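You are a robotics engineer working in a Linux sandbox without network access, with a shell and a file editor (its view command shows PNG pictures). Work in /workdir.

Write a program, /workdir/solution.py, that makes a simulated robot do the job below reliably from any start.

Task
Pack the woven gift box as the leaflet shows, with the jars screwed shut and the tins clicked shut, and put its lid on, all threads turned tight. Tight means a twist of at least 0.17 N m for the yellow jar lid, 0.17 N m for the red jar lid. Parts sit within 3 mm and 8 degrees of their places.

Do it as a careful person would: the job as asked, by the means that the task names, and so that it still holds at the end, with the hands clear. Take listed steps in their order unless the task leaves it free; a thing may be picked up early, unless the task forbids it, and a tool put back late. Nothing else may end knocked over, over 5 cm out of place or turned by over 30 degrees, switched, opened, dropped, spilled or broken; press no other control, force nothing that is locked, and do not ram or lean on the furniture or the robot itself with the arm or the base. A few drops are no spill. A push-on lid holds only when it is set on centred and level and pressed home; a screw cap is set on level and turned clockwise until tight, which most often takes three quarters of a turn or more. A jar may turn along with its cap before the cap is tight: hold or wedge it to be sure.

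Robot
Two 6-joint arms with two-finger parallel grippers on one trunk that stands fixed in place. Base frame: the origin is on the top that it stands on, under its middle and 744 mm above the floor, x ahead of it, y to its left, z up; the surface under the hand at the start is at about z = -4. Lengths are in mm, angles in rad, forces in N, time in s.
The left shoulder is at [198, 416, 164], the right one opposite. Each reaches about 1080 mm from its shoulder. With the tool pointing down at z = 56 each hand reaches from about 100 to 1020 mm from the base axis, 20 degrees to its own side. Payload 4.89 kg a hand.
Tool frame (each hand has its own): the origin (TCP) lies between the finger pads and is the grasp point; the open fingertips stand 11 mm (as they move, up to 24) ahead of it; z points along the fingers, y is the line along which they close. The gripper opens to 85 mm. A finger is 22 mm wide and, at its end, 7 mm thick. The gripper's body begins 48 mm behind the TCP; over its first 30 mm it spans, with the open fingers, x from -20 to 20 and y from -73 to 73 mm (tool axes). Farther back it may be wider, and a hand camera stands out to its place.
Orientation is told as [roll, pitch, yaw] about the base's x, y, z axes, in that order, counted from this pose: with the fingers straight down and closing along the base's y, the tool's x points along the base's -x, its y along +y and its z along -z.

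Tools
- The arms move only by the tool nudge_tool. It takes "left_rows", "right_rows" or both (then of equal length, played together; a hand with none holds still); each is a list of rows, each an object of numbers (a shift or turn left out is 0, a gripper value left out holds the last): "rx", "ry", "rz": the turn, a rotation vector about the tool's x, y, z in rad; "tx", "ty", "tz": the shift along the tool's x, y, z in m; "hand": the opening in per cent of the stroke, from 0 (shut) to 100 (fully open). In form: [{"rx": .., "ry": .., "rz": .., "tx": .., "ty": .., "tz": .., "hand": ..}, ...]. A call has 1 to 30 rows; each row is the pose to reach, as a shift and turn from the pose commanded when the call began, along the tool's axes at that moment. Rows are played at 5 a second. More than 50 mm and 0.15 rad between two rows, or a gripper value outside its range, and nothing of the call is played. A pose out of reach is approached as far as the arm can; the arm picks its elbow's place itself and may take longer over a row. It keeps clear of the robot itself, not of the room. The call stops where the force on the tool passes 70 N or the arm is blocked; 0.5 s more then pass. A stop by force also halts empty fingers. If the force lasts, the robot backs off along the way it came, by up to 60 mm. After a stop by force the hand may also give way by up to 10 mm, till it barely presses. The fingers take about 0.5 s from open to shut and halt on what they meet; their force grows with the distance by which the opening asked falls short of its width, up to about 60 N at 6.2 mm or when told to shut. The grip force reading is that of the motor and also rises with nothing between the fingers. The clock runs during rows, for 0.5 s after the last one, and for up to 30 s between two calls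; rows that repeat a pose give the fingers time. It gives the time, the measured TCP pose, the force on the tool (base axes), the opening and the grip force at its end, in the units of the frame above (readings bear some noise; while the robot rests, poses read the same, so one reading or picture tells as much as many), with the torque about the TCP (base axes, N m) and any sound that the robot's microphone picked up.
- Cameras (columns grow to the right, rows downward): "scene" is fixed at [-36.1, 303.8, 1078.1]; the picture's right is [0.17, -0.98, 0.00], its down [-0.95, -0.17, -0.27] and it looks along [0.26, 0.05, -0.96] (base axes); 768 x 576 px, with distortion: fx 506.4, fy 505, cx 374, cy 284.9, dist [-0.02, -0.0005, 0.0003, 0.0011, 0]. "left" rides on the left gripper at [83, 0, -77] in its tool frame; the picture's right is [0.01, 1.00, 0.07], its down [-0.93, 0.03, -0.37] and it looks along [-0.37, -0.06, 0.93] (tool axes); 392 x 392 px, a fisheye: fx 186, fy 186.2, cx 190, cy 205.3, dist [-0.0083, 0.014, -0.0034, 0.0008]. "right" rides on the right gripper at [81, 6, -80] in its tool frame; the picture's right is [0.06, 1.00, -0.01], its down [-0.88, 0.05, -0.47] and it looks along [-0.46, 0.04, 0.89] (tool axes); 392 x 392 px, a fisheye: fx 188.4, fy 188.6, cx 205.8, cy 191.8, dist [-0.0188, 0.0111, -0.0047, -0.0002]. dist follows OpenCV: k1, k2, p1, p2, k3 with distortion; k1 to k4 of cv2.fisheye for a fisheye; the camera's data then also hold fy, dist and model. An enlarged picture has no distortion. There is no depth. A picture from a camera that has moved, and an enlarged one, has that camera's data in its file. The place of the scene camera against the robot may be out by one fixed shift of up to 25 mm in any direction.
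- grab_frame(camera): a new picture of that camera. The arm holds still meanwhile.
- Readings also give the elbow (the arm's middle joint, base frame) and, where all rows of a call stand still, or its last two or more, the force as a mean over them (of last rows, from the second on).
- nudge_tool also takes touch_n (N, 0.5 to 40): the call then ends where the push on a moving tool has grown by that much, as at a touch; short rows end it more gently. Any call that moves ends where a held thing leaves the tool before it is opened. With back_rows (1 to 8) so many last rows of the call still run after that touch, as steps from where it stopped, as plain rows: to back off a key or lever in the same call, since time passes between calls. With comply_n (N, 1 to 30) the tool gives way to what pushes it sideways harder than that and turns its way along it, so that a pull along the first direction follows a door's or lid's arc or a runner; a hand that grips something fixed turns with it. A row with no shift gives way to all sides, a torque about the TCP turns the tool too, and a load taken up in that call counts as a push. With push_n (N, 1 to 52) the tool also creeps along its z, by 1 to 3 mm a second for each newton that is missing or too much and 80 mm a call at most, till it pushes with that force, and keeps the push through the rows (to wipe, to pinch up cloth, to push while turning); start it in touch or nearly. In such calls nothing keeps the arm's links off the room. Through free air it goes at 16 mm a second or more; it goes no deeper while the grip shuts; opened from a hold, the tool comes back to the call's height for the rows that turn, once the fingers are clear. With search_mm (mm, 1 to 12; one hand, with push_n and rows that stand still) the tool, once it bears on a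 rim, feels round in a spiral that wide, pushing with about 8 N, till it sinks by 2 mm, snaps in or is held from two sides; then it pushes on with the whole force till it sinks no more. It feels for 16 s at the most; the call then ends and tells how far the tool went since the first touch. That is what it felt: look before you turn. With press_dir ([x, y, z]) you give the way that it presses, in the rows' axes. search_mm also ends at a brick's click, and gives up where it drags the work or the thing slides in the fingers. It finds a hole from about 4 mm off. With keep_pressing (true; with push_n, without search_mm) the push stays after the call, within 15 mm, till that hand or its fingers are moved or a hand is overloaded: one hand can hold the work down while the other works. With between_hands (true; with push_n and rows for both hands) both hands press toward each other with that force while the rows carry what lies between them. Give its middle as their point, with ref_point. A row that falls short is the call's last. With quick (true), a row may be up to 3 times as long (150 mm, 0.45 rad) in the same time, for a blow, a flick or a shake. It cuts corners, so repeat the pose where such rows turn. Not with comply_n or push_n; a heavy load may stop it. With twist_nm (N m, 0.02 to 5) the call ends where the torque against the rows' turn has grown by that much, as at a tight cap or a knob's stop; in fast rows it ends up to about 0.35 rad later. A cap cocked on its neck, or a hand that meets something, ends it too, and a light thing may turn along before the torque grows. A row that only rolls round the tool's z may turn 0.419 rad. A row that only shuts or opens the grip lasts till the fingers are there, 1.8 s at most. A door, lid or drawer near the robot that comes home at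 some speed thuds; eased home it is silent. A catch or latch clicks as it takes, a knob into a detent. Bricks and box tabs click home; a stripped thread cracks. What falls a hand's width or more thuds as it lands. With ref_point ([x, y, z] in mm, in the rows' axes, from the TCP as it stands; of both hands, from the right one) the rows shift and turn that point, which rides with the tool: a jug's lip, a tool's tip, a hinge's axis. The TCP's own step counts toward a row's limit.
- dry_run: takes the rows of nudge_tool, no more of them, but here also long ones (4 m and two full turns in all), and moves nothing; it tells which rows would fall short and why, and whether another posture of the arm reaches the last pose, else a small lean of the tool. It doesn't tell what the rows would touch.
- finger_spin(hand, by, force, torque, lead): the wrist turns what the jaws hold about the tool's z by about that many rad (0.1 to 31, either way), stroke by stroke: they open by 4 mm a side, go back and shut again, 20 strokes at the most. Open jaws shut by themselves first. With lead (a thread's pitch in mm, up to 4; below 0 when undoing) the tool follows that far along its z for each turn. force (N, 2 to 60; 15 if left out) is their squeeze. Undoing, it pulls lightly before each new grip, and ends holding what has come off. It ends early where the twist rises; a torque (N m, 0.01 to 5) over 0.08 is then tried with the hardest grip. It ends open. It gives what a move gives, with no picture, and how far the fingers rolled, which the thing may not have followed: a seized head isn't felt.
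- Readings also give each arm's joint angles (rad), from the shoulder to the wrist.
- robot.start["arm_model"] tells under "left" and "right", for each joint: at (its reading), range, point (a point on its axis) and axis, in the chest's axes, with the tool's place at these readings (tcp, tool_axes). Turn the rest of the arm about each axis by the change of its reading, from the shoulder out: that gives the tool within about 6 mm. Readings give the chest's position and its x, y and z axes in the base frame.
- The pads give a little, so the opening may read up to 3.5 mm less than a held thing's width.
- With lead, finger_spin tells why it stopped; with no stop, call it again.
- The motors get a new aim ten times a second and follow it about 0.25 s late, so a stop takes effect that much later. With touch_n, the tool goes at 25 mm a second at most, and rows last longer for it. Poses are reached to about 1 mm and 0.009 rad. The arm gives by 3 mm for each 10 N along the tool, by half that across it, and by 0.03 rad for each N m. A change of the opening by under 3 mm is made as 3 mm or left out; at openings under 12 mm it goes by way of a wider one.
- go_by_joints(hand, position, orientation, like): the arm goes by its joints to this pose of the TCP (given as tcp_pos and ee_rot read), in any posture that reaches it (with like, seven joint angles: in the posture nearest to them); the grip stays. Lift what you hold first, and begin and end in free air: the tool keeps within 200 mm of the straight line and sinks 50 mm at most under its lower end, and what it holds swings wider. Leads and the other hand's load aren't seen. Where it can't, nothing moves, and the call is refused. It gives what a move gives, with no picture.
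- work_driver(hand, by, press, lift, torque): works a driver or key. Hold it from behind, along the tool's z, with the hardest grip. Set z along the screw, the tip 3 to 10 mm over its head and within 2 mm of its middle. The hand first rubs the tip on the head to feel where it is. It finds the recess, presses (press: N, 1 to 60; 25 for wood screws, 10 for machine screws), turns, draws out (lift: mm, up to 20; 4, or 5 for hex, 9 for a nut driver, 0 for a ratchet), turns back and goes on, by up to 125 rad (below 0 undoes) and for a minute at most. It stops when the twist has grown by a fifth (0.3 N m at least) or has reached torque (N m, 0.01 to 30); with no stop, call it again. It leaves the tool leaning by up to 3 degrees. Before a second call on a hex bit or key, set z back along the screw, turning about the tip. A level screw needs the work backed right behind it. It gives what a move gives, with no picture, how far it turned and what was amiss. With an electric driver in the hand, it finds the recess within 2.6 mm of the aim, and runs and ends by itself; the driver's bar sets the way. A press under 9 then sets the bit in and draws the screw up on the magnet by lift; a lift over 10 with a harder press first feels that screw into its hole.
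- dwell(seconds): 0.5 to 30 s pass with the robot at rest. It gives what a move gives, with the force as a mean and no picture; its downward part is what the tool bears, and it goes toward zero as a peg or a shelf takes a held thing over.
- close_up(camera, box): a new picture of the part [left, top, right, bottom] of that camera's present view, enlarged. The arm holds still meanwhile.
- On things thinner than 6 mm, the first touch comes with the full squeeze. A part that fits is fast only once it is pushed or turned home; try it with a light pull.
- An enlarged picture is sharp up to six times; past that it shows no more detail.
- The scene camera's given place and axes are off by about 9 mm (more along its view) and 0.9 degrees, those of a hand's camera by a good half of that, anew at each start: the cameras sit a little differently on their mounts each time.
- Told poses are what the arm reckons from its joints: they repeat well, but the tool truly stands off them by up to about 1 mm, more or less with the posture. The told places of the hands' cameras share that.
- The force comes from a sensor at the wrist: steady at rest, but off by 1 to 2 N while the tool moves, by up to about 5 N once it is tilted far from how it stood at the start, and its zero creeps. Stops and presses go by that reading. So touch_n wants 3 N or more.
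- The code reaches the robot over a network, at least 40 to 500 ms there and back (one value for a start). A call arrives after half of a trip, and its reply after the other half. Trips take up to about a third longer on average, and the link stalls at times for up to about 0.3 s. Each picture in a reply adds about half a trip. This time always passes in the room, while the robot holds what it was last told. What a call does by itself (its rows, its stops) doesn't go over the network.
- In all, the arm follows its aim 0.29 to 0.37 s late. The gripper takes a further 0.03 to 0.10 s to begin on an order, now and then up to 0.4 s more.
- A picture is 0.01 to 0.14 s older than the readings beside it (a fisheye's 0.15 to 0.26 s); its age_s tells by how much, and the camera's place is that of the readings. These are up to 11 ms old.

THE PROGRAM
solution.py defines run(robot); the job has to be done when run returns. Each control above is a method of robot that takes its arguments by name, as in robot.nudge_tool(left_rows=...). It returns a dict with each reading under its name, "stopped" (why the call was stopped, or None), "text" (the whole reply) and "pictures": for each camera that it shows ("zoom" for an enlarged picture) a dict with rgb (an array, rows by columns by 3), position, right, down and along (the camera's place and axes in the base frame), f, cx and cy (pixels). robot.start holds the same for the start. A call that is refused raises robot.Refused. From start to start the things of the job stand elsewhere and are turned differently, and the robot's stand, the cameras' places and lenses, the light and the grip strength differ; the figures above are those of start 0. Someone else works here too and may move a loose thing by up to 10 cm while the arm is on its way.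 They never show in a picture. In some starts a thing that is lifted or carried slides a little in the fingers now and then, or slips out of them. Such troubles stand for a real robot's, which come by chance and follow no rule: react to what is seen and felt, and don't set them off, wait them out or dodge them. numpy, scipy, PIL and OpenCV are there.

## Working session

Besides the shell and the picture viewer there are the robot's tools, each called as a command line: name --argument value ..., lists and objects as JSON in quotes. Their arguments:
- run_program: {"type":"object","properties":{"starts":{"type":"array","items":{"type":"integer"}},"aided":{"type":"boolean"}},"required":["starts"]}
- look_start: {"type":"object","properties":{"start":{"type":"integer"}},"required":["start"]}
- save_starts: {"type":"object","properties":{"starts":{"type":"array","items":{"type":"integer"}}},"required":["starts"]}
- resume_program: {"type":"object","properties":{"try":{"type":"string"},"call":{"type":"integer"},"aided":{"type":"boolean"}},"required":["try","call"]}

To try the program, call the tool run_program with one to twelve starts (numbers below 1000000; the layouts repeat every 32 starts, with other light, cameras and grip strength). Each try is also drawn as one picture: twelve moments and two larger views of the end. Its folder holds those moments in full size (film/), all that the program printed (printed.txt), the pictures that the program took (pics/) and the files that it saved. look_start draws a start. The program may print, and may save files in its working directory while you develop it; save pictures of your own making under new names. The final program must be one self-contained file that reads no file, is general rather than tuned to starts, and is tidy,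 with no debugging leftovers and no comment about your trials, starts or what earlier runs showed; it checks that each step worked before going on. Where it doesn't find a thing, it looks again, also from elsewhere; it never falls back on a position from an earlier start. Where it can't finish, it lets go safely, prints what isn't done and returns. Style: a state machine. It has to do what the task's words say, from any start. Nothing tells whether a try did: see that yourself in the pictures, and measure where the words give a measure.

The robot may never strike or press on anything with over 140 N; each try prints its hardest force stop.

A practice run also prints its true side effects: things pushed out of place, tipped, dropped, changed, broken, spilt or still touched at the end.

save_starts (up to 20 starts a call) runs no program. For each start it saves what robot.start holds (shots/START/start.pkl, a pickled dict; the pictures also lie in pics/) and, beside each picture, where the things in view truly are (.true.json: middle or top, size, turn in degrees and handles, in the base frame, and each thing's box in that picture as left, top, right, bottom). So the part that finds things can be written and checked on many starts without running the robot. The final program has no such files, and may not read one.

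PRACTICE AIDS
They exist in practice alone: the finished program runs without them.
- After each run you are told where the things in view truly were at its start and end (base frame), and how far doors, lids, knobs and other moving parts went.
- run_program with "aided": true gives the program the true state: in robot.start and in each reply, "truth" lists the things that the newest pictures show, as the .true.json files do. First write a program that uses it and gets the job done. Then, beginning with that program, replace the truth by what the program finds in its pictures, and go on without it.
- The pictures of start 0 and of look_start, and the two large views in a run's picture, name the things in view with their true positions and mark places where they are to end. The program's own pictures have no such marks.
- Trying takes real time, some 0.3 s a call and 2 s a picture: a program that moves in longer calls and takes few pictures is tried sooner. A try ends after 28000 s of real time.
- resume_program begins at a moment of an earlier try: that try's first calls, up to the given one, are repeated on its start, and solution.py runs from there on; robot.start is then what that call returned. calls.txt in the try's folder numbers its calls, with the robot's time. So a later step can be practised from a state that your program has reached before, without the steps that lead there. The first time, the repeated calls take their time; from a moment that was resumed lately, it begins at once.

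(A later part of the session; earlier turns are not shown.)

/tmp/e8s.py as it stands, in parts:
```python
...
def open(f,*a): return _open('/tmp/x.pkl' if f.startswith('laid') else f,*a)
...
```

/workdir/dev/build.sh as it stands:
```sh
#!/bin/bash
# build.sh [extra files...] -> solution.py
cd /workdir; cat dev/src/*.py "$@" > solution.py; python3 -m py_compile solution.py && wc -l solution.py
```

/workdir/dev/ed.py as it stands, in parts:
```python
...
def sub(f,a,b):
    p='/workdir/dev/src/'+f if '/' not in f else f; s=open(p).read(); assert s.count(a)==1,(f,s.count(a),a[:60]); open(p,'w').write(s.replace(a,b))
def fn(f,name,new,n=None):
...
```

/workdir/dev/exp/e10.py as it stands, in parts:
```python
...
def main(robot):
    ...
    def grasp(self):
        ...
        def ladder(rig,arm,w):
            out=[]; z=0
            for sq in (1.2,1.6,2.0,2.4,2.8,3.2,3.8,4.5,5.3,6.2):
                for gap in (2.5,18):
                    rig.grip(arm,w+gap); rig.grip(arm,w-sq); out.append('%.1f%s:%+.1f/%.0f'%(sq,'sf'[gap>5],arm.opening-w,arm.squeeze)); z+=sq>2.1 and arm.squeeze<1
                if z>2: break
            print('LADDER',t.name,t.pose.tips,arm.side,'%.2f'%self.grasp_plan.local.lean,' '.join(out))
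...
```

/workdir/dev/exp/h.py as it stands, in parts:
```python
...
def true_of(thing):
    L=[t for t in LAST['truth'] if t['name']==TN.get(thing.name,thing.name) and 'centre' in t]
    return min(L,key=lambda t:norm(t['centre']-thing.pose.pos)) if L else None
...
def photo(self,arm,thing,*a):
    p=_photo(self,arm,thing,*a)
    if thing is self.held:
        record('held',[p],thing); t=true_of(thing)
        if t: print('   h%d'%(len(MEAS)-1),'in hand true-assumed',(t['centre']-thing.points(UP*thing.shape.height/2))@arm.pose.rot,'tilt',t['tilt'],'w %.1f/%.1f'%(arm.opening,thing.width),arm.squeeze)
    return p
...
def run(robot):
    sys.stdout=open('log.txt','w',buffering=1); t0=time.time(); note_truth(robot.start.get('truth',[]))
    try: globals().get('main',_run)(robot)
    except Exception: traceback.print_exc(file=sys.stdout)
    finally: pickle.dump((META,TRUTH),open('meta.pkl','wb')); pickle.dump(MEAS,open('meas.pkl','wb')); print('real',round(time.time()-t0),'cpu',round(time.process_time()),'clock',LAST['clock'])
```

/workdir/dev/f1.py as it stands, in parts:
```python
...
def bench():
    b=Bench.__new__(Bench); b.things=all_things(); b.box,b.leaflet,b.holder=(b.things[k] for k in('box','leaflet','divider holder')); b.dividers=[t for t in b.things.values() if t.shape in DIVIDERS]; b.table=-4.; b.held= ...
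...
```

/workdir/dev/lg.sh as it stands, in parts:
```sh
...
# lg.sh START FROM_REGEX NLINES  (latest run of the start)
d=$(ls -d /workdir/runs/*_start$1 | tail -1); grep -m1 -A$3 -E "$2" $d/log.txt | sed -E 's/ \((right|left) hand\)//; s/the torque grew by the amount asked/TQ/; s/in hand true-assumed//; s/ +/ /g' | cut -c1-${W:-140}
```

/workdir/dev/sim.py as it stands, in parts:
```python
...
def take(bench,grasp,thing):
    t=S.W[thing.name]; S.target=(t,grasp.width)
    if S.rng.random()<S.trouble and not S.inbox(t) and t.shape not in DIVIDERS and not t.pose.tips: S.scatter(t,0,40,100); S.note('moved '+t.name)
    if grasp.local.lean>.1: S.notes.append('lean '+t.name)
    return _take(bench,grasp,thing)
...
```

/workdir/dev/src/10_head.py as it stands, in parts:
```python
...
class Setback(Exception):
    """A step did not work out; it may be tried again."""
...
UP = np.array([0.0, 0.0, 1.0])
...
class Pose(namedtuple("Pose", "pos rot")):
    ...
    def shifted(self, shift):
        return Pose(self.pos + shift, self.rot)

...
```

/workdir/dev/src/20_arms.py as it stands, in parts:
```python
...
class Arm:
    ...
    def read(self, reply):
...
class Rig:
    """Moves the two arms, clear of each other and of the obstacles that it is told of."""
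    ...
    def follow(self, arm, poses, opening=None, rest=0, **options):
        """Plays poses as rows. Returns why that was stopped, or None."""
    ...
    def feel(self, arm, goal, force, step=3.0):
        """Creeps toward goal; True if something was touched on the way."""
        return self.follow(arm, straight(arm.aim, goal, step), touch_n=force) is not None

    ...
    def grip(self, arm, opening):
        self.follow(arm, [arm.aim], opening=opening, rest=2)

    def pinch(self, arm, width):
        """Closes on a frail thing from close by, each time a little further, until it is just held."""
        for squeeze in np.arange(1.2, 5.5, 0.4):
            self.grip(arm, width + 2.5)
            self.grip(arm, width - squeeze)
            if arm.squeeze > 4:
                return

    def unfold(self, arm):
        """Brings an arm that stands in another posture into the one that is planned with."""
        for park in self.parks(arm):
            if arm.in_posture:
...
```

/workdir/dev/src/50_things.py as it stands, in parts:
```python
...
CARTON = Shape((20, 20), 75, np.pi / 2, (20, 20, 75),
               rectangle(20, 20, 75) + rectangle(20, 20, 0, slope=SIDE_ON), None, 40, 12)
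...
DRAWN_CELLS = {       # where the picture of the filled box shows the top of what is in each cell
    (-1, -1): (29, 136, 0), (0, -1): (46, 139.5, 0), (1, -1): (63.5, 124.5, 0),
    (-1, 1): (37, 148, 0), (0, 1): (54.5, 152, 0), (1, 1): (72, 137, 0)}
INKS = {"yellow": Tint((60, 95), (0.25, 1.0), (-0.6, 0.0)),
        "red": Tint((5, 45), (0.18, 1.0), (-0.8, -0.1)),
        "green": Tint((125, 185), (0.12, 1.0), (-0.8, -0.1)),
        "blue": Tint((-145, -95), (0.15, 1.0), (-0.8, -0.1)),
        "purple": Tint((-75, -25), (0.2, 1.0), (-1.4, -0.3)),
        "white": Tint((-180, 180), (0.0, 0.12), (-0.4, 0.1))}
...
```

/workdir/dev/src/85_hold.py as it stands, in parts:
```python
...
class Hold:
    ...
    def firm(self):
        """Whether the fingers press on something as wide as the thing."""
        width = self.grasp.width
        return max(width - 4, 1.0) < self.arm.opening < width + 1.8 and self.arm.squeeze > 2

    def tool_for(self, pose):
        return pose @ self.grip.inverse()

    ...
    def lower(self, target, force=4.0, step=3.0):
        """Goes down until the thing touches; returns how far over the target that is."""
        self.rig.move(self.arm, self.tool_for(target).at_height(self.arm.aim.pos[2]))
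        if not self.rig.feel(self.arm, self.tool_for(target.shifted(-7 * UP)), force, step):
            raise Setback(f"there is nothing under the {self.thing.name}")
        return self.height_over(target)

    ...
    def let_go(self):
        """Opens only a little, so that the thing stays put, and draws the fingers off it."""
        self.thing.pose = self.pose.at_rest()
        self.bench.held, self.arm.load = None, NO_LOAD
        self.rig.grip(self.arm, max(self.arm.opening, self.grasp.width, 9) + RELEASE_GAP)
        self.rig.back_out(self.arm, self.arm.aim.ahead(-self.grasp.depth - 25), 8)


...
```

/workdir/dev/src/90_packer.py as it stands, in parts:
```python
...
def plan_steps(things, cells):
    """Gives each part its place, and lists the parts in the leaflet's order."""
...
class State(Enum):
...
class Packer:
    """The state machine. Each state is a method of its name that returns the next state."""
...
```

```bash
cd /workdir && for s in 192 66 57 30 90 51; do echo == $s; grep -h -E "LADDER|crack|^LAY|grip w|^[A-Z_]+:" runs/028_start$s/log.txt | sed -E 's/LADDER //; s/ carton//; s/ [0-9.]+f:/,/g; s/s:/:/g' | grep -v "not where\|other way" | cut -c1-250; done; grep -n -i "crack" runs/027_start192/log.txt runs/027_start192/calls.txt; sed -n 655,660p runs/027_start192/calls.txt
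```

```text
== 192
LAY purple left 1.2233134876402483
   grip w 36.4/41.6 F 0 
GRASP: the fingers do not hold the purple
purple 0 left 0.00 1.2:-0.4/4,-0.4/2 1.6:-0.4/5,-0.7/6 2.0:-0.7/7,-0.7/8 2.4:-0.7/7,-0.7/8 2.8:-1.3/11,-0.7/9 3.2:-1.3/12,-1.3/10 3.8:-1.3/14,-1.3/15 4.5:-1.6/20,-1.6/21 5.3:-2.0/27,-2.0/21 6.2:-2.0/27,-2.4/28
white 0 left 0.00 1.2:-0.4/4,-0.4/2 1.6:-0.4/5,-0.4/6 2.0:-0.7/7,-0.7/7 2.4:-0.7/8,-0.4/7 2.8:-0.7/13,-0.7/9 3.2:-0.7/13,-1.3/17 3.8:-1.3/16,-1.3/15 4.5:-1.3/21,-1.3/21 5.3:-2.0/25,-2.0/20 6.2:-2.4/25,-2.7/26
== 66
LAY purple left 1.1367754466998727
   grip w 37.7/37.7 F 7 
purple 1 left 0.79 1.2:-0.0/8,-0.0/4 1.6:-0.0/11,-0.0/10 2.0:-0.0/10,-0.0/16 2.4:-0.0/21,-0.0/13 2.8:-0.0/17,-0.0/18 3.2:-0.0/18,-0.0/18 3.8:-0.0/26,-0.0/25 4.5:-0.0/35,-0.0/35 5.3:-0.6/44,-0.6/45 6.2:-0.6/54,-0.6/53
white 0 left 0.50 1.2:-0.0/4,-0.0/7 1.6:-0.0/8,-0.0/8 2.0:-0.0/9,-0.0/9 2.4:-0.0/16,-0.0/12 2.8:-0.0/16,-0.0/17 3.2:-0.0/18,-0.0/18 3.8:-0.0/26,-0.0/26 4.5:-0.0/35,-0.0/35 5.3:-0.6/37,-0.6/37 6.2:-0.6/53,-0.6/53
== 57
LAY purple right 1.8863088642264434
   grip w 39.4/39.6 F 4 
purple 1 left 1.24 1.2:-0.2/3,-0.2/3 1.6:-0.2/3,-0.2/4 2.0:-0.2/5,-0.2/4 2.4:-0.2/7,-0.2/8 2.8:-0.2/8,-0.2/7 3.2:-0.2/7,-0.2/7 3.8:-1.0/10,-1.0/10 4.5:-1.0/14,-1.0/14 5.3:-1.0/18,-1.0/17 6.2:-1.4/21,-1.4/21
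white 0 right 0.00 1.2:+0.2/2,-0.2/3 1.6:-0.2/3,-0.2/3 2.0:-0.2/5,-0.2/4 2.4:-0.2/6,-0.2/8 2.8:-0.2/8,-0.2/7 3.2:-1.0/10,-0.2/8 3.8:-1.0/10,-1.0/10 4.5:-1.0/14,-1.0/14 5.3:-1.4/18,-1.4/17 6.2:-2.2/19,-2.2/17
== 30
LAY purple right 1.1916781661940574
   grip w 42.4/42.7 F 4 
purple 1 right 0.95 1.2:-0.3/1,-0.3/3 1.6:-0.3/4,-0.3/5 2.0:-0.3/5,-0.3/5 2.4:-0.3/8,-0.3/6 2.8:-0.7/8,-0.7/8 3.2:-0.7/9,-0.7/9 3.8:-0.7/13,-0.7/13 4.5:-0.7/14,-0.7/14 5.3:-0.7/17,-0.7/19 6.2:-1.1/22,-1.1/22
white 0 right 0.00 1.2:-0.3/2,-0.3/3 1.6:-0.3/4,-0.3/5 2.0:-0.3/5,-0.3/5 2.4:-0.7/8,-0.3/6 2.8:-0.7/8,-0.7/9 3.2:-0.7/9,-0.7/9 3.8:-0.7/13,-0.7/13 4.5:-0.7/14,-0.7/13 5.3:-0.7/17,-0.7/19 6.2:-1.1/22,-1.1/22
== 90
LAY purple left 1.2211766868999778
   grip w 39.2/39.3 F 6 
purple 1 left 0.79 1.2:-0.1/2,-0.1/4 1.6:-0.1/4,-0.1/5 2.0:-0.1/6,-0.1/5 2.4:-0.4/7,-0.4/10 2.8:-0.4/9,-0.4/9 3.2:-0.4/9,-0.4/9 3.8:-0.4/12,-0.4/13 4.5:-0.4/18,-0.4/18 5.3:-0.4/18,-0.4/18 6.2:-1.0/23,-1.0/23
white 0 left 0.00 1.2:-0.1/2,-0.1/3 1.6:-0.1/4,-0.1/5 2.0:-0.1/6,-0.1/6 2.4:-0.4/8,-0.4/9 2.8:-0.4/10,-0.4/10 3.2:-0.4/10,-0.4/9 3.8:-0.4/13,-0.4/13 4.5:-0.4/17,-0.4/18 5.3:-0.4/18,-0.4/19 6.2:-1.0/23,-1.0/26
== 51
LAY purple left 1.1608858052701356
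    # 96  row 3 (left hand): the held thing left the tool crack [482.3 -10.0  59.4] yaw 0.88 lean [-435 -521] F [0 1 0] T 0.01 w 36.7
   grip w 36.4/40.1 F 4 
purple 1 left 0.79 1.2:-0.9/0,-0.9/0 1.6:-1.6/0,-1.6/0 2.0:-1.6/0,-1.6/0 2.4:-1.6/0,-1.6/0 2.8:-3.0/0,-3.0/0
GRASP: the left arm fell short of [  76.0 -144.0  154.0] (the rows fell short)
white 0 left 0.00 1.2:-0.1/3,-0.1/4 1.6:-0.9/0,-0.9/0 2.0:-1.9/0,-1.9/0 2.4:-1.9/0,-1.9/0 2.8:-2.7/2,-2.7/1
655 1327.3 s nudge_tool
656 1331.2 s nudge_tool
657 1333.2 s nudge_tool
658 1334.5 s nudge_tool
659 1336.0 s nudge_tool
660 1339.2 s nudge_tool
```

```bash
cd /workdir; for s in 50 52 51; do grep -h -E "=> scale" runs/026_start$s/log.txt | cut -c1-70; grep -h "grip w" runs/026_start$s/log.txt | awk '{print $3"/"$5}' | uniq | tr '\n' ' '; echo; done; grep -h -A8 "^GRASP white carton" runs/028_start51/log.txt | cut -c1-140|tail -9; grep -l crack runs/*/log.txt; grep -h -B6 -A1 crack runs/02[45]*/log.txt | cut -c1-170
```

```text
   => scale 1.031 table -8.4 sup 0.15 0.12 (1.031, [-9.0, 43.0]) err [
   => scale 1.031 table -8.4 sup 0.89 0.52 (1.031, [-9.0, 43.0]) err [
3.1/3.1/90 41.5/45.4/0 35.2/35.7/36 35.5/35.7/26 35.5/35.7/27 37.9/38.1/27 42.8/43.3/26 42.8/43.3/37 38.4/38.1/30 42.0/42.3/58 42.0/42.3/66 42.0/42.3/67 42.8/43.3/58 42.8/43.3/57 42.8/43.3/66 39.6/41.2/5 40.0/41.2/5 25.6/25.8/96 
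   => scale 0.954 table -9.3 sup 0.15 0.14 (0.956, [-10.0, 38.0]) err 
2.9/2.9/65 41.8/42.0/19 41.0/42.0/20 41.8/42.0/16 32.8/33.0/18 32.8/33.0/17 32.8/33.0/20 40.0/40.1/20 39.6/40.1/24 35.6/35.3/23 35.6/35.3/22 35.6/35.3/21 38.9/39.1/43 39.2/39.1/49 39.2/39.1/50 38.9/39.1/56 38.9/39.1/43 38.9/39.1/42 38.9/39.1/43 39.6/40.1/42 39.6/40.1/43 39.6/40.1/42 36.7/38.2/6 37.1/38.2/5 36.4/38.2/0 35.6/38.2/0 35.3/38.2/0 
   => scale 1.002 table -2.4 sup 0.13 0.10 (1.004, [-3.0, 47.0]) err [
2.9/3.0/45 2.9/3.0/44 2.9/3.0/45 2.9/3.0/44 34.6/34.7/23 43.6/44.1/23 43.2/44.1/23 34.6/34.7/23 43.9/44.1/29 34.6/34.7/23 34.6/34.7/24 37.1/37.1/22 37.1/37.1/23 37.1/37.1/22 40.7/41.1/49 40.3/41.1/47 41.0/41.1/49 40.7/41.1/49 41.0/41.1/48 42.1/42.1/49 41.8/42.1/49 39.6/40.1/12 39.6/40.1/10 39.6/40.1/12 39.6/40.1/11 24.8/25.1/50 24.5/25.1/50 
runs/025_start17/log.txt
runs/026_start52/log.txt
runs/028_start51/log.txt
   m4 purple carton [ 314.6 -143.8   -6.1] d [-0.5 -0.0 -0.8] sup 0.98 0.97 err [-0.4  0.2 -0.4] 
   grip w 39.2/40.1 F 14 
    # 191  row 8 (right hand): the held thing left the tool  [ 305.7 -143.9  120.1] yaw -3.14 lean [677   3] F [1 0 0] T 0.02 w 38.0
LAY: it slipped out of the fingers
LAY white carton right 1.1366419418889446 # 194
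   m5 white carton [440.3 446.0  -6.0] d [-0.1  0.5 -0.7] sup 0.93 0.92 err [ 0.3  0.0 -0.4] 
    # 205   crack [444.4 437.8  45.2] yaw -1.13 lean [-296  614] F [1 0 2] T 0.07 w 33.7
   grip w 33.7/40.1 F 14 
```

```bash
cd /workdir && cat > dev/exp/e11.py <<'EOF'

def main(robot):
    p=Packer(robot); _r=Packer.read_leaflet
    def grasp(self):
        t=self.thing
        def ladder(rig,arm,w):
            out=[]; z=0; gap=18 if 'purple' in t.name else 2.5
            for sq in np.repeat((0.6,0.9,1.2,1.5,1.8,2.2,2.6,3.2,4),3):
                rig.grip(arm,w+gap+0.5); rig.grip(arm,w-sq); out.append(('%.1f:'%sq if len(out)%3==0 else '')+'%+.1f/%.1f'%(arm.opening-w,arm.squeeze)+('!' if LAST['r']['stopped'] else '')+str(LAST['r'].get('heard','')))
                if LAST['r']['stopped']: print('TEXT',LAST['r'].get('text'))
            print('LADDER',t.name,arm.side,' '.join(out)); self.bench.photo(arm,t); print('TRUE',true_of(t))
        Rig.pinch=ladder
        self.hold=take(self.bench,self.grasp_plan,t)
        self.let_go(); t.packed=True; return State.CHOOSE
    def read_leaflet(self):
        self.steps=[t for t in plan_steps(self.bench.things,dict(zip(INKS,DRAWN_CELLS))) if t.shape is CARTON]; return State.CHOOSE
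    Packer.grasp=grasp; Packer.read_leaflet=read_leaflet
    p.run()
EOF
timeout 500 python3 dev/sim.py '[19]' 0 dev/exp/e11.py 2>&1 | tail -5 | cut -c1-200; tail -4 /tmp/sim/19.txt | cut -c1-200; dev/build.sh dev/exp/h.py dev/exp/e11.py
```

```text
    ~~~~~~~~~^^^^^^^^^^^^^^^^^^
  File "<string>", line 9, in ladder
NameError: name 'LAST' is not defined


    ~~~~~~~~~^^^^^^^^^^^^^^^^^^
  File "<string>", line 9, in ladder
NameError: name 'LAST' is not defined

2560 solution.py
```

run_program --starts '[50,51,52]' --aided true

```text
start 50: the program ran to its end; ended at 390 s after 200 calls; force stops 0; side effects: gift lemongrass broken; picture: runs/029_start50/film.png
truly, at the start (base frame, mm): woven gift box middle [288.0, 37.0, 17.0], turned 98.0 degrees; woven lid middle [378.0, -291.0, 35.0], turned -97.0 degrees; long divider middle [480.0, -18.0, 18.0], turned 89.0 degrees; short divider middle [410.0, -17.0, 18.0], turned 89.0 degrees; short divider middle [445.0, -17.0, 18.0], turned 89.0 degrees; yellow turmeric jar middle [339.0, -127.0, 29.0], turned -105.0 degrees; red ginger jar middle [330.0, 385.0, 29.0], turned 126.0 degrees; blue galangal tin middle [220.0, -111.0, 29.0], turned 144.0 degrees; white tea carton middle [177.0, -212.0, 30.0], turned 47.0 degrees; purple tea carton middle [378.0, 307.0, 30.0], turned -25.0 degrees; yellow jar lid middle [481.0, 144.0, -1.0], turned 173.0 degrees; red jar lid middle [449.0, 264.0, -1.0], turned 116.0 degrees; green tin lid middle [398.0, 425.0, -1.0], turned 65.0 degrees; leaflet middle [626.0, 9.0, 125.0], turned -94.0 degrees; slotted holder middle [445.0, -17.0, 1.0], turned -91.0 degrees; pan carrier middle [461.0, 640.0, -3.0], turned -52.0 degrees
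truly, at the end (base frame, mm): woven gift box middle [288.0, 37.0, 17.0], turned 98.0 degrees; woven lid middle [378.0, -291.0, 35.0], turned -97.0 degrees; long divider middle [480.0, -18.0, 18.0], turned 89.0 degrees; short divider middle [410.0, -17.0, 18.0], turned 89.0 degrees; short divider middle [445.0, -17.0, 18.0], turned 89.0 degrees; yellow turmeric jar middle [339.0, -127.0, 29.0], turned -105.0 degrees; red ginger jar middle [330.0, 385.0, 29.0], turned 126.0 degrees; green fingerroot tin middle [142.0, 139.0, 29.0], turned -129.0 degrees; blue galangal tin middle [220.0, -111.0, 29.0], turned 144.0 degrees; white tea carton middle [177.0, -212.0, 30.0], turned 47.0 degrees; purple tea carton middle [377.0, 307.0, 30.0], turned -25.0 degrees; yellow jar lid middle [481.0, 144.0, -1.0], turned 173.0 degrees; red jar lid middle [449.0, 264.0, -1.0], turned 116.0 degrees; green tin lid middle [398.0, 425.0, -1.0], turned 65.0 degrees; blue tin lid middle [102.0, 235.0, -1.0], turned -97.0 degrees; hopper middle [462.0, -506.0, 11.0], turned -108.0 degrees
truly, parts that move: yellow key slides from 0 (shut) to 2 (open) mm: -0 at the start, -0 to -0 on the way, -0 at the end

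start 51: the program ran to its end; ended at 407 s after 205 calls; force stops 0; side effects: gift lemongrass broken; picture: runs/029_start51/film.png
truly, at the start (base frame, mm): woven gift box middle [212.0, -38.0, 22.0], turned 84.0 degrees; woven lid middle [432.0, -258.0, 39.0], turned 70.0 degrees; long divider middle [407.0, -24.0, 23.0], turned 119.0 degrees; short divider middle [347.0, -57.0, 23.0], turned 119.0 degrees; short divider middle [377.0, -40.0, 23.0], turned 119.0 degrees; yellow turmeric jar middle [460.0, 220.0, 33.0], turned -136.0 degrees; red ginger jar middle [346.0, 222.0, 33.0], turned 78.0 degrees; green fingerroot tin middle [303.0, 448.0, 33.0], turned -167.0 degrees; blue galangal tin middle [360.0, 133.0, 33.0], turned 74.0 degrees; purple tea carton middle [469.0, -26.0, 34.0], turned -130.0 degrees; white tea carton middle [148.0, -179.0, 34.0], turned -158.0 degrees; yellow jar lid middle [354.0, 359.0, 4.0], turned -53.0 degrees; red jar lid middle [243.0, 336.0, 4.0], turned 151.0 degrees; green tin lid middle [463.0, 324.0, 4.0], turned -84.0 degrees; blue tin lid middle [530.0, 357.0, 4.0], turned 17.0 degrees; leaflet middle [645.0, 33.0, 120.0], turned -94.0 degrees
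truly, at the end (base frame, mm): woven gift box middle [212.0, -38.0, 22.0], turned 84.0 degrees; woven lid middle [432.0, -258.0, 39.0], turned 70.0 degrees; long divider middle [407.0, -24.0, 23.0], turned 119.0 degrees; short divider middle [347.0, -57.0, 23.0], turned 119.0 degrees; short divider middle [377.0, -40.0, 23.0], turned 119.0 degrees; yellow turmeric jar middle [460.0, 220.0, 33.0], turned -136.0 degrees; red ginger jar middle [346.0, 222.0, 33.0], turned 78.0 degrees; green fingerroot tin middle [303.0, 448.0, 33.0], turned -167.0 degrees; blue galangal tin middle [360.0, 133.0, 33.0], turned 74.0 degrees; purple tea carton middle [470.0, -26.0, 34.0], turned -130.0 degrees; white tea carton middle [148.0, -179.0, 34.0], turned -158.0 degrees; yellow jar lid middle [354.0, 359.0, 4.0], turned -53.0 degrees; red jar lid middle [243.0, 336.0, 4.0], turned 151.0 degrees; green tin lid middle [463.0, 324.0, 4.0], turned -84.0 degrees; blue tin lid middle [530.0, 357.0, 4.0], turned 17.0 degrees; rhizome middle [340.0, 627.0, 8.0], turned 117.0 degrees

start 52: the program ran to its end; ended at 476 s after 217 calls; force stops 0; side effects: gift tamarind broken; picture: runs/029_start52/film.png
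truly, at the start (base frame, mm): woven gift box middle [246.0, 39.0, 14.0], turned 108.0 degrees; woven lid middle [423.0, -298.0, 31.0], turned 168.0 degrees; long divider middle [446.0, -79.0, 15.0], turned 67.0 degrees; short divider middle [386.0, -54.0, 15.0], turned 67.0 degrees; short divider middle [416.0, -67.0, 15.0], turned 67.0 degrees; yellow turmeric jar middle [154.0, -117.0, 25.0], turned -144.0 degrees; red ginger jar middle [254.0, 222.0, 25.0], turned 50.0 degrees; green fingerroot tin middle [485.0, 348.0, 25.0], turned -72.0 degrees; blue galangal tin middle [450.0, 240.0, 25.0], turned -20.0 degrees; white tea carton middle [360.0, 364.0, 26.0], turned -144.0 degrees; purple tea carton middle [308.0, -107.0, 26.0], turned -96.0 degrees; yellow jar lid middle [590.0, 275.0, -2.0], turned 1.0 degrees; red jar lid middle [442.0, 136.0, -2.0], turned -124.0 degrees; green tin lid middle [147.0, 271.0, -2.0], turned -67.0 degrees; blue tin lid middle [304.0, 412.0, -2.0], turned -68.0 degrees; leaflet middle [633.0, 20.0, 125.0], turned -95.0 degrees
truly, at the end (base frame, mm): woven gift box middle [246.0, 39.0, 14.0], turned 108.0 degrees; woven lid middle [423.0, -298.0, 31.0], turned 168.0 degrees; long divider middle [446.0, -79.0, 15.0], turned 67.0 degrees; short divider middle [386.0, -54.0, 15.0], turned 67.0 degrees; short divider middle [416.0, -67.0, 15.0], turned 67.0 degrees; yellow turmeric jar middle [154.0, -117.0, 25.0], turned -144.0 degrees; red ginger jar middle [254.0, 222.0, 25.0], turned 50.0 degrees; green fingerroot tin middle [485.0, 348.0, 25.0], turned -72.0 degrees; blue galangal tin middle [450.0, 240.0, 25.0], turned -20.0 degrees; white tea carton middle [341.0, 298.0, 26.0], turned -145.0 degrees; purple tea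 carton middle [307.0, -108.0, 26.0], turned -96.0 degrees; yellow jar lid middle [590.0, 275.0, -2.0], turned 1.0 degrees; red jar lid middle [442.0, 136.0, -2.0], turned -124.0 degrees; green tin lid middle [147.0, 271.0, -2.0], turned -67.0 degrees; blue tin lid middle [304.0, 412.0, -2.0], turned -68.0 degrees; brass collar middle [428.0, -442.0, 0.0], turned -149.0 degrees
```

```bash
cd /workdir && for s in 50 51 52; do echo == $s; grep -h -E "LADDER|^[A-Z_]+:" runs/029_start$s/log.txt | cut -c1-450; done; grep -h -m1 -A3 TEXT runs/029_*/log.txt | cut -c1-300 | head -5; grep -h TRUE runs/029_start51/log.txt | cut -c1-300
```

```text
== 50
LADDER purple carton right 0.6:-0.1/1.0 -0.1/0.1 -0.1/0.2 0.9:-0.5/2.9 -0.5/2.0 -0.5/1.7 1.2:-0.9/4.1 -0.5/2.8 -0.5/1.4 1.5:-0.9/4.6 -2.4/5.4 -1.7/1.1 1.8:-1.7/0.2 -1.7/0.5 -1.7/0.1 2.2:-2.2/3.2 -2.2/2.1 -2.2/1.6 2.6:-2.4/3.8 -2.2/2.7 -2.2/2.0 3.2:-2.4/4.2 -2.2/3.3 -2.4/5.8 4.0:-2.9/6.1 -2.9/6.9 -3.4/5.5
LADDER white carton right 0.6:-0.5/1.7 -0.1/0.6 -0.1/1.3 0.9:-0.5/3.2 -0.5/2.1 -0.5/1.6 1.2:-0.9/4.4 -0.5/2.6 -0.5/1.8 1.5:-0.9/3.5 -0.5/3.1 -0.9/5.0 1.8:-1.3/5.5 -1.3/3.3 -0.9/2.3 2.2:-1.3/4.9 -3.4/5.9 -2.4/0.3 2.6:-2.4/0.5 -2.4/0.3 -2.4/0.1 3.2:-2.9/2.9 -2.9/2.0 -2.4/1.6 4.0:-4.9/6.9crack -3.7/0.0 -3.7/0.0
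== 51
LADDER purple carton left 0.6:-0.2/2.1 -0.2/0.8 -0.2/0.3 0.9:-0.2/3.0 -0.2/1.2 -0.2/3.4 1.2:-0.2/4.3 -0.2/4.8 -0.2/5.4 1.5:-0.2/5.0 -0.2/4.6 -0.2/4.6 1.8:-1.7/1.9 -1.7/0.9 -1.7/0.1 2.2:-1.7/0.0 -1.7/0.3 -1.7/0.1 2.6:-1.7/2.8 -1.7/1.6 -1.7/3.4 3.2:-1.7/4.5 -1.7/4.5 -1.7/4.7 4.0:-2.0/8.2 -2.0/12.0 -2.0/11.7
LADDER white carton left 0.6:-0.2/2.6 -0.2/0.8 -0.2/0.3 0.9:-0.2/3.4 -0.2/1.5 -0.2/2.9 1.2:-0.2/4.8 -0.2/4.4 -0.2/4.7 1.5:-0.2/5.0 -0.2/5.5 -0.2/4.9 1.8:-2.0/0.1 -2.0/0.0 -2.0/0.0 2.2:-2.0/0.1 -2.0/0.1 -2.0/0.0 2.6:-2.8/1.0 -2.8/0.8 -2.8/0.1 3.2:-2.8/0.0 -2.8/0.1 -2.8/0.1 4.0:-3.5/0.1 -3.5/0.1 -3.5/0.0
== 52
LADDER purple carton right 0.6:+0.0/0.1 -0.8/2.3 +0.0/1.8 0.9:-2.2/6.5 -0.8/0.2 -0.8/0.2 1.2:-1.5/1.7 -1.1/1.0 -1.1/0.7 1.5:-1.1/0.1 -1.1/0.1 -1.1/0.0 1.8:-1.5/2.4 -1.5/1.2 -1.5/0.8 2.2:-1.8/3.6 -1.5/2.1 -1.5/1.2 2.6:-1.8/3.4 -1.8/4.9 -3.3/6.9 3.2:-2.6/0.8 -2.9/2.9 -2.6/1.0 4.0:-2.9/3.9 -3.3/6.0 -4.7/7.8crack
GRASP: the white carton is not where it was last seen
LADDER white carton right 0.6:-0.8/2.0 +0.0/1.4 +0.0/1.1 0.9:-0.8/3.5 -0.8/2.1 +0.0/1.3 1.2:-0.8/3.2 -0.8/2.3 +0.0/1.0 1.5:-0.8/3.7 -1.1/5.5 -0.8/3.2 1.8:-0.8/4.3 -1.1/5.7 -2.2/7.7 2.2:-1.5/0.9 -1.8/3.0 -1.8/1.5 2.6:-1.8/4.1 -1.8/2.8 -2.2/4.4 3.2:-2.2/5.6 -2.2/6.6 -2.2/6.8 4.0:-2.2/6.3 -2.2/6.8 -2.2/6.8
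TRUE {'name': 'purple tea carton', 'centre': [470.0, -26.0, 34.0], 'size': [40.0, 40.0, 75.0], 'yaw': -130.0, 'tilt': 0, 'foot_top_z': [-3.0, 72.0]}
TRUE {'name': 'white tea carton', 'centre': [148.0, -179.0, 34.0], 'size': [40.0, 40.0, 75.0], 'yaw': -158.0, 'tilt': 0, 'foot_top_z': [-3.0, 72.0]}
```

```bash
cd /workdir && grep -h -E "^GRASP|crack|#.*left the" runs/029_start5[012]/log.txt | cut -c1-150; awk 'NR>=78 && NR<=135{printf "%.1f ", $2-p} {p=$2}' runs/029_start51/calls.txt
```

```text
    # 191   crack [ 176.5 -212.0   79.6] yaw 2.39 lean [2 3] F [ 0 -1  2] T -0.01 w 36.4
LADDER white carton right 0.6:-0.5/1.7 -0.1/0.6 -0.1/1.3 0.9:-0.5/3.2 -0.5/2.1 -0.5/1.6 1.2:-0.9/4.4 -0.5/2.6 -0.5/1.8 1.5:-0.9/3.5 -0.5/3.1 -0.9/5.0 
    # 103  row 3 (left hand): the held thing left the tool  [468.6 -26.0  82.4] yaw -2.26 lean [1 1] F [0 0 0] T -0.01 w 38.5
    # 170  row 3 (left hand): the held thing left the tool  [ 147.6 -178.8   83.1] yaw -2.76 lean [-1  0] F [0 0 1] T 0.0 w 38.2
    # 195  row 3 (left hand): the held thing left the tool crack [ 147.8 -178.5   83.0] yaw -2.76 lean [-1  0] F [1 0 0] T 0.0 w 36.7
    # 130   crack [ 307.5 -106.7   73.0] yaw 1.46 lean [ 0 -4] F [0 0 0] T 0.01 w 33.5
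LADDER purple carton right 0.6:+0.0/0.1 -0.8/2.3 +0.0/1.8 0.9:-2.2/6.5 -0.8/0.2 -0.8/0.2 1.2:-1.5/1.7 -1.1/1.0 -1.1/0.7 1.5:-1.1/0.1 -1.1/0.1 -1.1/0.0
GRASP: the white carton is not where it was last seen
1.5 1.7 1.8 6.3 1.8 1.7 1.7 1.7 1.7 1.7 1.7 1.8 1.7 1.8 1.7 2.2 1.7 1.7 1.7 1.7 1.8 1.7 1.7 1.7 1.7 2.2 1.5 1.7 1.7 1.8 1.7 1.7 1.7 1.8 1.7 1.7 1.8 1.7 1.8 1.7 1.7 1.7 1.8 1.7 1.7 1.7 1.8 1.8 1.7 1.7 1.7 1.8 1.9 1.8 1.9 0.2 1.9 2.3 
```

```bash
cd /workdir; python3 - <<'EOF'
p='/workdir/dev/exp/e11.py'; s=open(p).read()
s=s.replace("np.repeat((0.6,0.9,1.2,1.5,1.8,2.2,2.6,3.2,4),3)","np.repeat((1.0,1.3,1.7),14)").replace("len(out)%3","len(out)%14").replace("rig.grip(arm,w+gap+0.5); rig.grip(arm,w-sq);","rig.follow(arm,[arm.aim],opening=w+gap+0.5); o=arm.opening; rig.follow(arm,[arm.aim],opening=w-sq); OP.append(round(o-w-gap-.5,1));").replace("out=[];","out=[]; OP=[];").replace("print('TRUE',true_of(t))","print('OPEN',*OP)").replace("%+.1f/%.1f","%+.1f/%.0f")
open(p,'w').write(s)
EOF
dev/build.sh dev/exp/h.py dev/exp/e11.py
```

```text
2560 solution.py
```

run_program --starts '[50,51,52]' --aided true

```text
start 50: the program ran to its end; ended at 439 s after 260 calls; force stops 0; side effects: none; picture: runs/030_start50/film.png
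truly, at the start (base frame, mm): woven gift box middle [288.0, 37.0, 17.0], turned 98.0 degrees; woven lid middle [378.0, -291.0, 35.0], turned -97.0 degrees; long divider middle [480.0, -18.0, 18.0], turned 89.0 degrees; short divider middle [410.0, -17.0, 18.0], turned 89.0 degrees; short divider middle [445.0, -17.0, 18.0], turned 89.0 degrees; yellow turmeric jar middle [339.0, -127.0, 29.0], turned -105.0 degrees; red ginger jar middle [330.0, 385.0, 29.0], turned 126.0 degrees; blue galangal tin middle [220.0, -111.0, 29.0], turned 144.0 degrees; white tea carton middle [177.0, -212.0, 30.0], turned 47.0 degrees; purple tea carton middle [378.0, 307.0, 30.0], turned -25.0 degrees; yellow jar lid middle [481.0, 144.0, -1.0], turned 173.0 degrees; red jar lid middle [449.0, 264.0, -1.0], turned 116.0 degrees; green tin lid middle [398.0, 425.0, -1.0], turned 65.0 degrees; leaflet middle [626.0, 9.0, 125.0], turned -94.0 degrees; slotted holder middle [445.0, -17.0, 1.0], turned -91.0 degrees; pan carrier middle [461.0, 640.0, -3.0], turned -52.0 degrees
truly, at the end (base frame, mm): woven gift box middle [288.0, 37.0, 17.0], turned 98.0 degrees; woven lid middle [378.0, -291.0, 35.0], turned -97.0 degrees; long divider middle [480.0, -18.0, 18.0], turned 89.0 degrees; short divider middle [410.0, -17.0, 18.0], turned 89.0 degrees; short divider middle [445.0, -17.0, 18.0], turned 89.0 degrees; yellow turmeric jar middle [339.0, -127.0, 29.0], turned -105.0 degrees; red ginger jar middle [330.0, 385.0, 29.0], turned 126.0 degrees; green fingerroot tin middle [142.0, 139.0, 29.0], turned -129.0 degrees; blue galangal tin middle [220.0, -111.0, 29.0], turned 144.0 degrees; white tea carton middle [177.0, -212.0, 30.0], turned 47.0 degrees; purple tea carton middle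 [378.0, 306.0, 30.0], turned -25.0 degrees; yellow jar lid middle [481.0, 144.0, -1.0], turned 173.0 degrees; red jar lid middle [449.0, 264.0, -1.0], turned 116.0 degrees; green tin lid middle [398.0, 425.0, -1.0], turned 65.0 degrees; blue tin lid middle [102.0, 235.0, -1.0], turned -97.0 degrees; hopper middle [462.0, -506.0, 11.0], turned -108.0 degrees
truly, parts that move: yellow key slides from 0 (shut) to 2 (open) mm: -0 at the start, -0 to -0 on the way, -0 at the end

start 51: the program ran to its end; ended at 451 s after 264 calls; force stops 0; side effects: none; picture: runs/030_start51/film.png
truly, at the start (base frame, mm): woven gift box middle [212.0, -38.0, 22.0], turned 84.0 degrees; woven lid middle [432.0, -258.0, 39.0], turned 70.0 degrees; long divider middle [407.0, -24.0, 23.0], turned 119.0 degrees; short divider middle [347.0, -57.0, 23.0], turned 119.0 degrees; short divider middle [377.0, -40.0, 23.0], turned 119.0 degrees; yellow turmeric jar middle [460.0, 220.0, 33.0], turned -136.0 degrees; red ginger jar middle [346.0, 222.0, 33.0], turned 78.0 degrees; green fingerroot tin middle [303.0, 448.0, 33.0], turned -167.0 degrees; blue galangal tin middle [360.0, 133.0, 33.0], turned 74.0 degrees; purple tea carton middle [469.0, -26.0, 34.0], turned -130.0 degrees; white tea carton middle [148.0, -179.0, 34.0], turned -158.0 degrees; yellow jar lid middle [354.0, 359.0, 4.0], turned -53.0 degrees; red jar lid middle [243.0, 336.0, 4.0], turned 151.0 degrees; green tin lid middle [463.0, 324.0, 4.0], turned -84.0 degrees; blue tin lid middle [530.0, 357.0, 4.0], turned 17.0 degrees; leaflet middle [645.0, 33.0, 120.0], turned -94.0 degrees
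truly, at the end (base frame, mm): woven gift box middle [212.0, -38.0, 22.0], turned 84.0 degrees; woven lid middle [432.0, -258.0, 39.0], turned 70.0 degrees; long divider middle [407.0, -24.0, 23.0], turned 119.0 degrees; short divider middle [347.0, -57.0, 23.0], turned 119.0 degrees; short divider middle [377.0, -40.0, 23.0], turned 119.0 degrees; yellow turmeric jar middle [460.0, 220.0, 33.0], turned -136.0 degrees; red ginger jar middle [346.0, 222.0, 33.0], turned 78.0 degrees; green fingerroot tin middle [303.0, 448.0, 33.0], turned -167.0 degrees; blue galangal tin middle [360.0, 133.0, 33.0], turned 74.0 degrees; purple tea carton middle [469.0, -26.0, 34.0], turned -130.0 degrees; white tea carton middle [148.0, -178.0, 34.0], turned -158.0 degrees; yellow jar lid middle [354.0, 359.0, 4.0], turned -53.0 degrees; red jar lid middle [243.0, 336.0, 4.0], turned 151.0 degrees; green tin lid middle [463.0, 324.0, 4.0], turned -84.0 degrees; blue tin lid middle [530.0, 357.0, 4.0], turned 17.0 degrees; rhizome middle [340.0, 627.0, 8.0], turned 117.0 degrees

start 52: the program ran to its end; ended at 487 s after 260 calls; force stops 0; side effects: none; picture: runs/030_start52/film.png
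truly, at the start (base frame, mm): woven gift box middle [246.0, 39.0, 14.0], turned 108.0 degrees; woven lid middle [423.0, -298.0, 31.0], turned 168.0 degrees; long divider middle [446.0, -79.0, 15.0], turned 67.0 degrees; short divider middle [386.0, -54.0, 15.0], turned 67.0 degrees; short divider middle [416.0, -67.0, 15.0], turned 67.0 degrees; yellow turmeric jar middle [154.0, -117.0, 25.0], turned -144.0 degrees; red ginger jar middle [254.0, 222.0, 25.0], turned 50.0 degrees; green fingerroot tin middle [485.0, 348.0, 25.0], turned -72.0 degrees; blue galangal tin middle [450.0, 240.0, 25.0], turned -20.0 degrees; white tea carton middle [360.0, 364.0, 26.0], turned -144.0 degrees; purple tea carton middle [308.0, -107.0, 26.0], turned -96.0 degrees; yellow jar lid middle [590.0, 275.0, -2.0], turned 1.0 degrees; red jar lid middle [442.0, 136.0, -2.0], turned -124.0 degrees; green tin lid middle [147.0, 271.0, -2.0], turned -67.0 degrees; blue tin lid middle [304.0, 412.0, -2.0], turned -68.0 degrees; leaflet middle [633.0, 20.0, 125.0], turned -95.0 degrees
truly, at the end (base frame, mm): woven gift box middle [246.0, 39.0, 14.0], turned 108.0 degrees; woven lid middle [423.0, -298.0, 31.0], turned 168.0 degrees; long divider middle [446.0, -79.0, 15.0], turned 67.0 degrees; short divider middle [386.0, -54.0, 15.0], turned 67.0 degrees; short divider middle [416.0, -67.0, 15.0], turned 67.0 degrees; yellow turmeric jar middle [154.0, -117.0, 25.0], turned -144.0 degrees; red ginger jar middle [254.0, 222.0, 25.0], turned 50.0 degrees; green fingerroot tin middle [485.0, 348.0, 25.0], turned -72.0 degrees; blue galangal tin middle [450.0, 240.0, 25.0], turned -20.0 degrees; white tea carton middle [360.0, 363.0, 26.0], turned -144.0 degrees; purple tea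 carton middle [308.0, -108.0, 26.0], turned -96.0 degrees; yellow jar lid middle [590.0, 275.0, -2.0], turned 1.0 degrees; red jar lid middle [442.0, 136.0, -2.0], turned -124.0 degrees; green tin lid middle [147.0, 271.0, -2.0], turned -67.0 degrees; blue tin lid middle [304.0, 412.0, -2.0], turned -68.0 degrees; brass collar middle [428.0, -442.0, 0.0], turned -149.0 degrees
```

```bash
cd /workdir && for s in 50 51 52; do echo == $s; grep -h -E "LADDER|^[A-Z_]+:|left the tool" runs/030_start$s/log.txt | cut -c1-450; done; grep -h OPEN runs/030_start50/log.txt
```

```text
== 50
LADDER purple carton right 1.0:-0.5/3 -0.5/2 -0.5/1 -0.1/1 -0.5/4 -0.5/3 -0.5/2 -2.4/6 -0.9/0 -0.9/0 -0.9/0 -0.9/0 -0.9/0 -0.9/0 1.3:-0.9/0 -0.9/0 -0.9/0 -0.9/0 -0.9/0 -0.9/0 -0.9/0 -0.9/0 -0.9/0 -0.9/0 -0.9/0 -0.9/0 -0.9/0 -0.9/0 1.7:-1.7/1 -1.7/1 -1.7/1 -1.7/0 -1.7/0 -1.7/0 -1.7/1 -1.7/1 -1.7/0 -1.7/0 -1.7/0 -1.3/0 -1.7/0 -1.7/0
LADDER white carton right 1.0:-0.1/1 -0.1/1 -0.9/4 -0.5/3 -0.5/2 -0.1/1 -0.5/4 -0.5/2 -0.5/2 -0.1/1 -0.5/3 -0.5/3 -0.5/2 -0.1/1 1.3:-0.9/4 -0.5/3 -0.5/2 -0.9/4 -0.5/3 -0.9/5 -0.5/3 -0.5/2 -0.9/4 -0.5/3 -0.5/2 -0.9/4 -0.5/3 -0.5/2 1.7:-0.9/5 -1.3/5 -0.9/3 -0.9/2 -1.3/4 -0.9/3 -1.3/5 -0.9/3 -0.9/2 -1.3/4 -0.9/2 -2.9/5 -1.3/0 -1.3/0
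== 51
    # 135  row 1 (left hand): the held thing left the tool  [468.7 -26.1  82.9] yaw -2.27 lean [2 3] F [0 0 2] T 0.0 w 38.2
LADDER purple carton left 1.0:-0.1/3 -0.1/4 -0.1/2 -0.1/3 -0.1/5 -0.1/2 -0.1/3 -0.1/5 -0.1/2 -0.1/4 -0.1/1 -0.1/4 -0.1/4 -0.1/2 1.3:-0.1/3 -0.1/5 -0.1/4 -0.1/5 -0.1/5 -0.1/4 -0.1/5 -0.1/5 -0.1/5 -0.1/5 -0.1/5 -0.1/6 -0.1/5 -0.1/5 1.7:-1.9/0 -1.9/0 -1.9/0 -1.9/0 -1.9/0 -1.9/0 -1.9/0 -1.9/0 -1.9/0 -1.9/0 -1.9/0 -1.9/0 -1.9/0 -1.9/0
    # 232  row 1 (left hand): the held thing left the tool  [ 147.7 -178.2   82.9] yaw -2.76 lean [ 4 -2] F [0 0 0] T -0.01 w 38.9
LADDER white carton left 1.0:-0.1/3 -0.1/4 -0.1/2 -0.1/4 -0.1/2 -0.1/3 -0.1/1 -0.1/4 -0.1/2 -0.1/4 -0.1/1 -0.1/4 -0.1/1 -0.1/4 1.3:-0.1/4 -0.1/5 -0.1/5 -0.1/5 -0.1/5 -0.1/6 -0.1/5 -0.1/5 -0.1/5 -0.1/4 -0.1/5 -0.1/4 -0.1/5 -0.1/5 1.7:-1.2/2 -1.2/1 -1.2/0 -1.2/0 -1.2/0 -1.2/0 -1.2/0 -1.2/0 -1.2/0 -1.2/0 -1.2/0 -1.2/0 -1.2/0 -1.2/0
== 52
LADDER purple carton right 1.0:-0.8/2 +0.0/2 +0.0/1 -0.8/4 -0.8/2 +0.0/0 -0.8/4 -0.8/2 +0.0/1 -0.8/3 -0.8/2 +0.0/1 -0.8/3 -0.8/2 1.3:-0.8/4 -0.8/2 -0.8/4 -0.8/2 -0.8/4 -0.8/2 +0.0/2 -0.8/4 -0.8/2 -0.8/4 -0.8/2 -0.8/4 -0.8/3 +0.0/2 1.7:-0.8/4 -1.1/5 -2.2/6 -1.8/0 -1.5/1 -1.5/0 -1.5/0 -1.5/0 -1.5/0 -1.5/0 -1.5/0 -1.5/0 -1.5/0 -1.5/0
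LADDER white carton right 1.0:-0.8/4 -0.8/2 +0.0/1 -0.8/3 -0.8/2 +0.0/2 -0.8/4 -0.8/2 +0.0/1 -0.8/4 -0.8/2 +0.0/1 -0.8/4 -0.8/2 1.3:-0.8/4 -0.8/3 -0.8/4 -0.8/2 +0.0/2 -0.8/4 -0.8/2 -0.8/4 -0.8/2 -0.8/5 -0.8/3 +0.0/2 -0.8/4 -0.8/2 1.7:-0.8/4 -1.1/5 -2.2/6 -1.5/1 -1.5/0 -1.5/0 -1.5/0 -1.5/0 -1.5/0 -1.5/1 -1.5/0 -1.5/0 -1.1/0 -1.1/0
OPEN -0.6 -0.3 -0.3 0.2 0.2 0.6 -0.3 -0.3 -0.3 -0.3 0.6 0.6 -0.3 0.6 -0.3 0.6 0.6 0.6 0.6 0.6 0.6 0.6 -0.3 -0.3 -0.3 -0.3 0.6 0.6 0.6 -0.3 -0.3 -0.3 -0.3 -0.3 -0.3 -0.3 -0.3 -0.3 -0.3 -0.3 -0.3 -0.3
OPEN 0.6 0.6 -0.4 0.1 0.1 0.6 -0.4 0.1 0.6 0.6 -0.4 0.1 0.1 0.6 -0.4 0.1 0.1 0.6 0.1 0.1 -0.4 0.1 0.6 0.1 0.1 0.6 -0.4 0.1 0.6 -0.4 0.6 -0.4 0.1 0.6 -0.4 0.6 -0.4 0.1 0.6 -0.4 -0.4 -0.4
```

```bash
cd /workdir; cat > /tmp/e.py <<'EOF'
exec(open('/workdir/dev/ed.py').read())
fn('20_arms.py','pinch','''
    def pinch(self, arm, width):
        """Closes on a frail thing from close by, each time a little further, until it is just held."""
        squeeze = 1.1
        while squeeze < 4.5:
            self.grip(arm, width + 3)
            self.grip(arm, width - squeeze)
            if arm.squeeze > 2.7:
                return
            squeeze += 0.3 if arm.squeeze < 0.7 else 0.07
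''')
sub('85_hold.py','self.arm.squeeze > 2','self.arm.squeeze > 1')
sub('85_hold.py','''        if not self.rig.feel(self.arm, self.tool_for(target.shifted(-7 * UP)), force, step):
            raise Setback(f"there is nothing under the {self.thing.name}")
''','''        self.rig.feel(self.arm, self.tool_for(target.shifted(-7 * UP)), force, step)
''')
EOF
python3 /tmp/e.py; (timeout 560 python3 dev/sim.py 'range(32)' 0.12 2>&1 | tr '|' '\n' | grep -v "^ *[0-9]* OK [0-9]* cpu [0-9]* *$" | cut -c1-120); dev/build.sh dev/exp/h.py
```

```text
0 OK 1042 cpu 19 {'moved red jar': 1, 'lean red jar': 2, 'aside red jar': 1, 'moved green tin': 1, 'refused': 1, 'lean b
 7 OK 1066 cpu 20 {'slip first short divider tips 0': 1, 'lean red lid': 1, 'aside red lid': 1, 'moved red lid': 1, 'ref
 28 OK 1145 cpu 31 {'slip long divider tips 0': 1, 'moved red jar': 1, 'slip green tin tips 1': 1, 'lean green tin': 2, 
27 OK 1387 cpu 56 {'slip first short divider tips 0': 1, 'refused': 2, 'moved red lid': 1, 'slip red lid tips 0': 1, 'le
 
2543 solution.py
```

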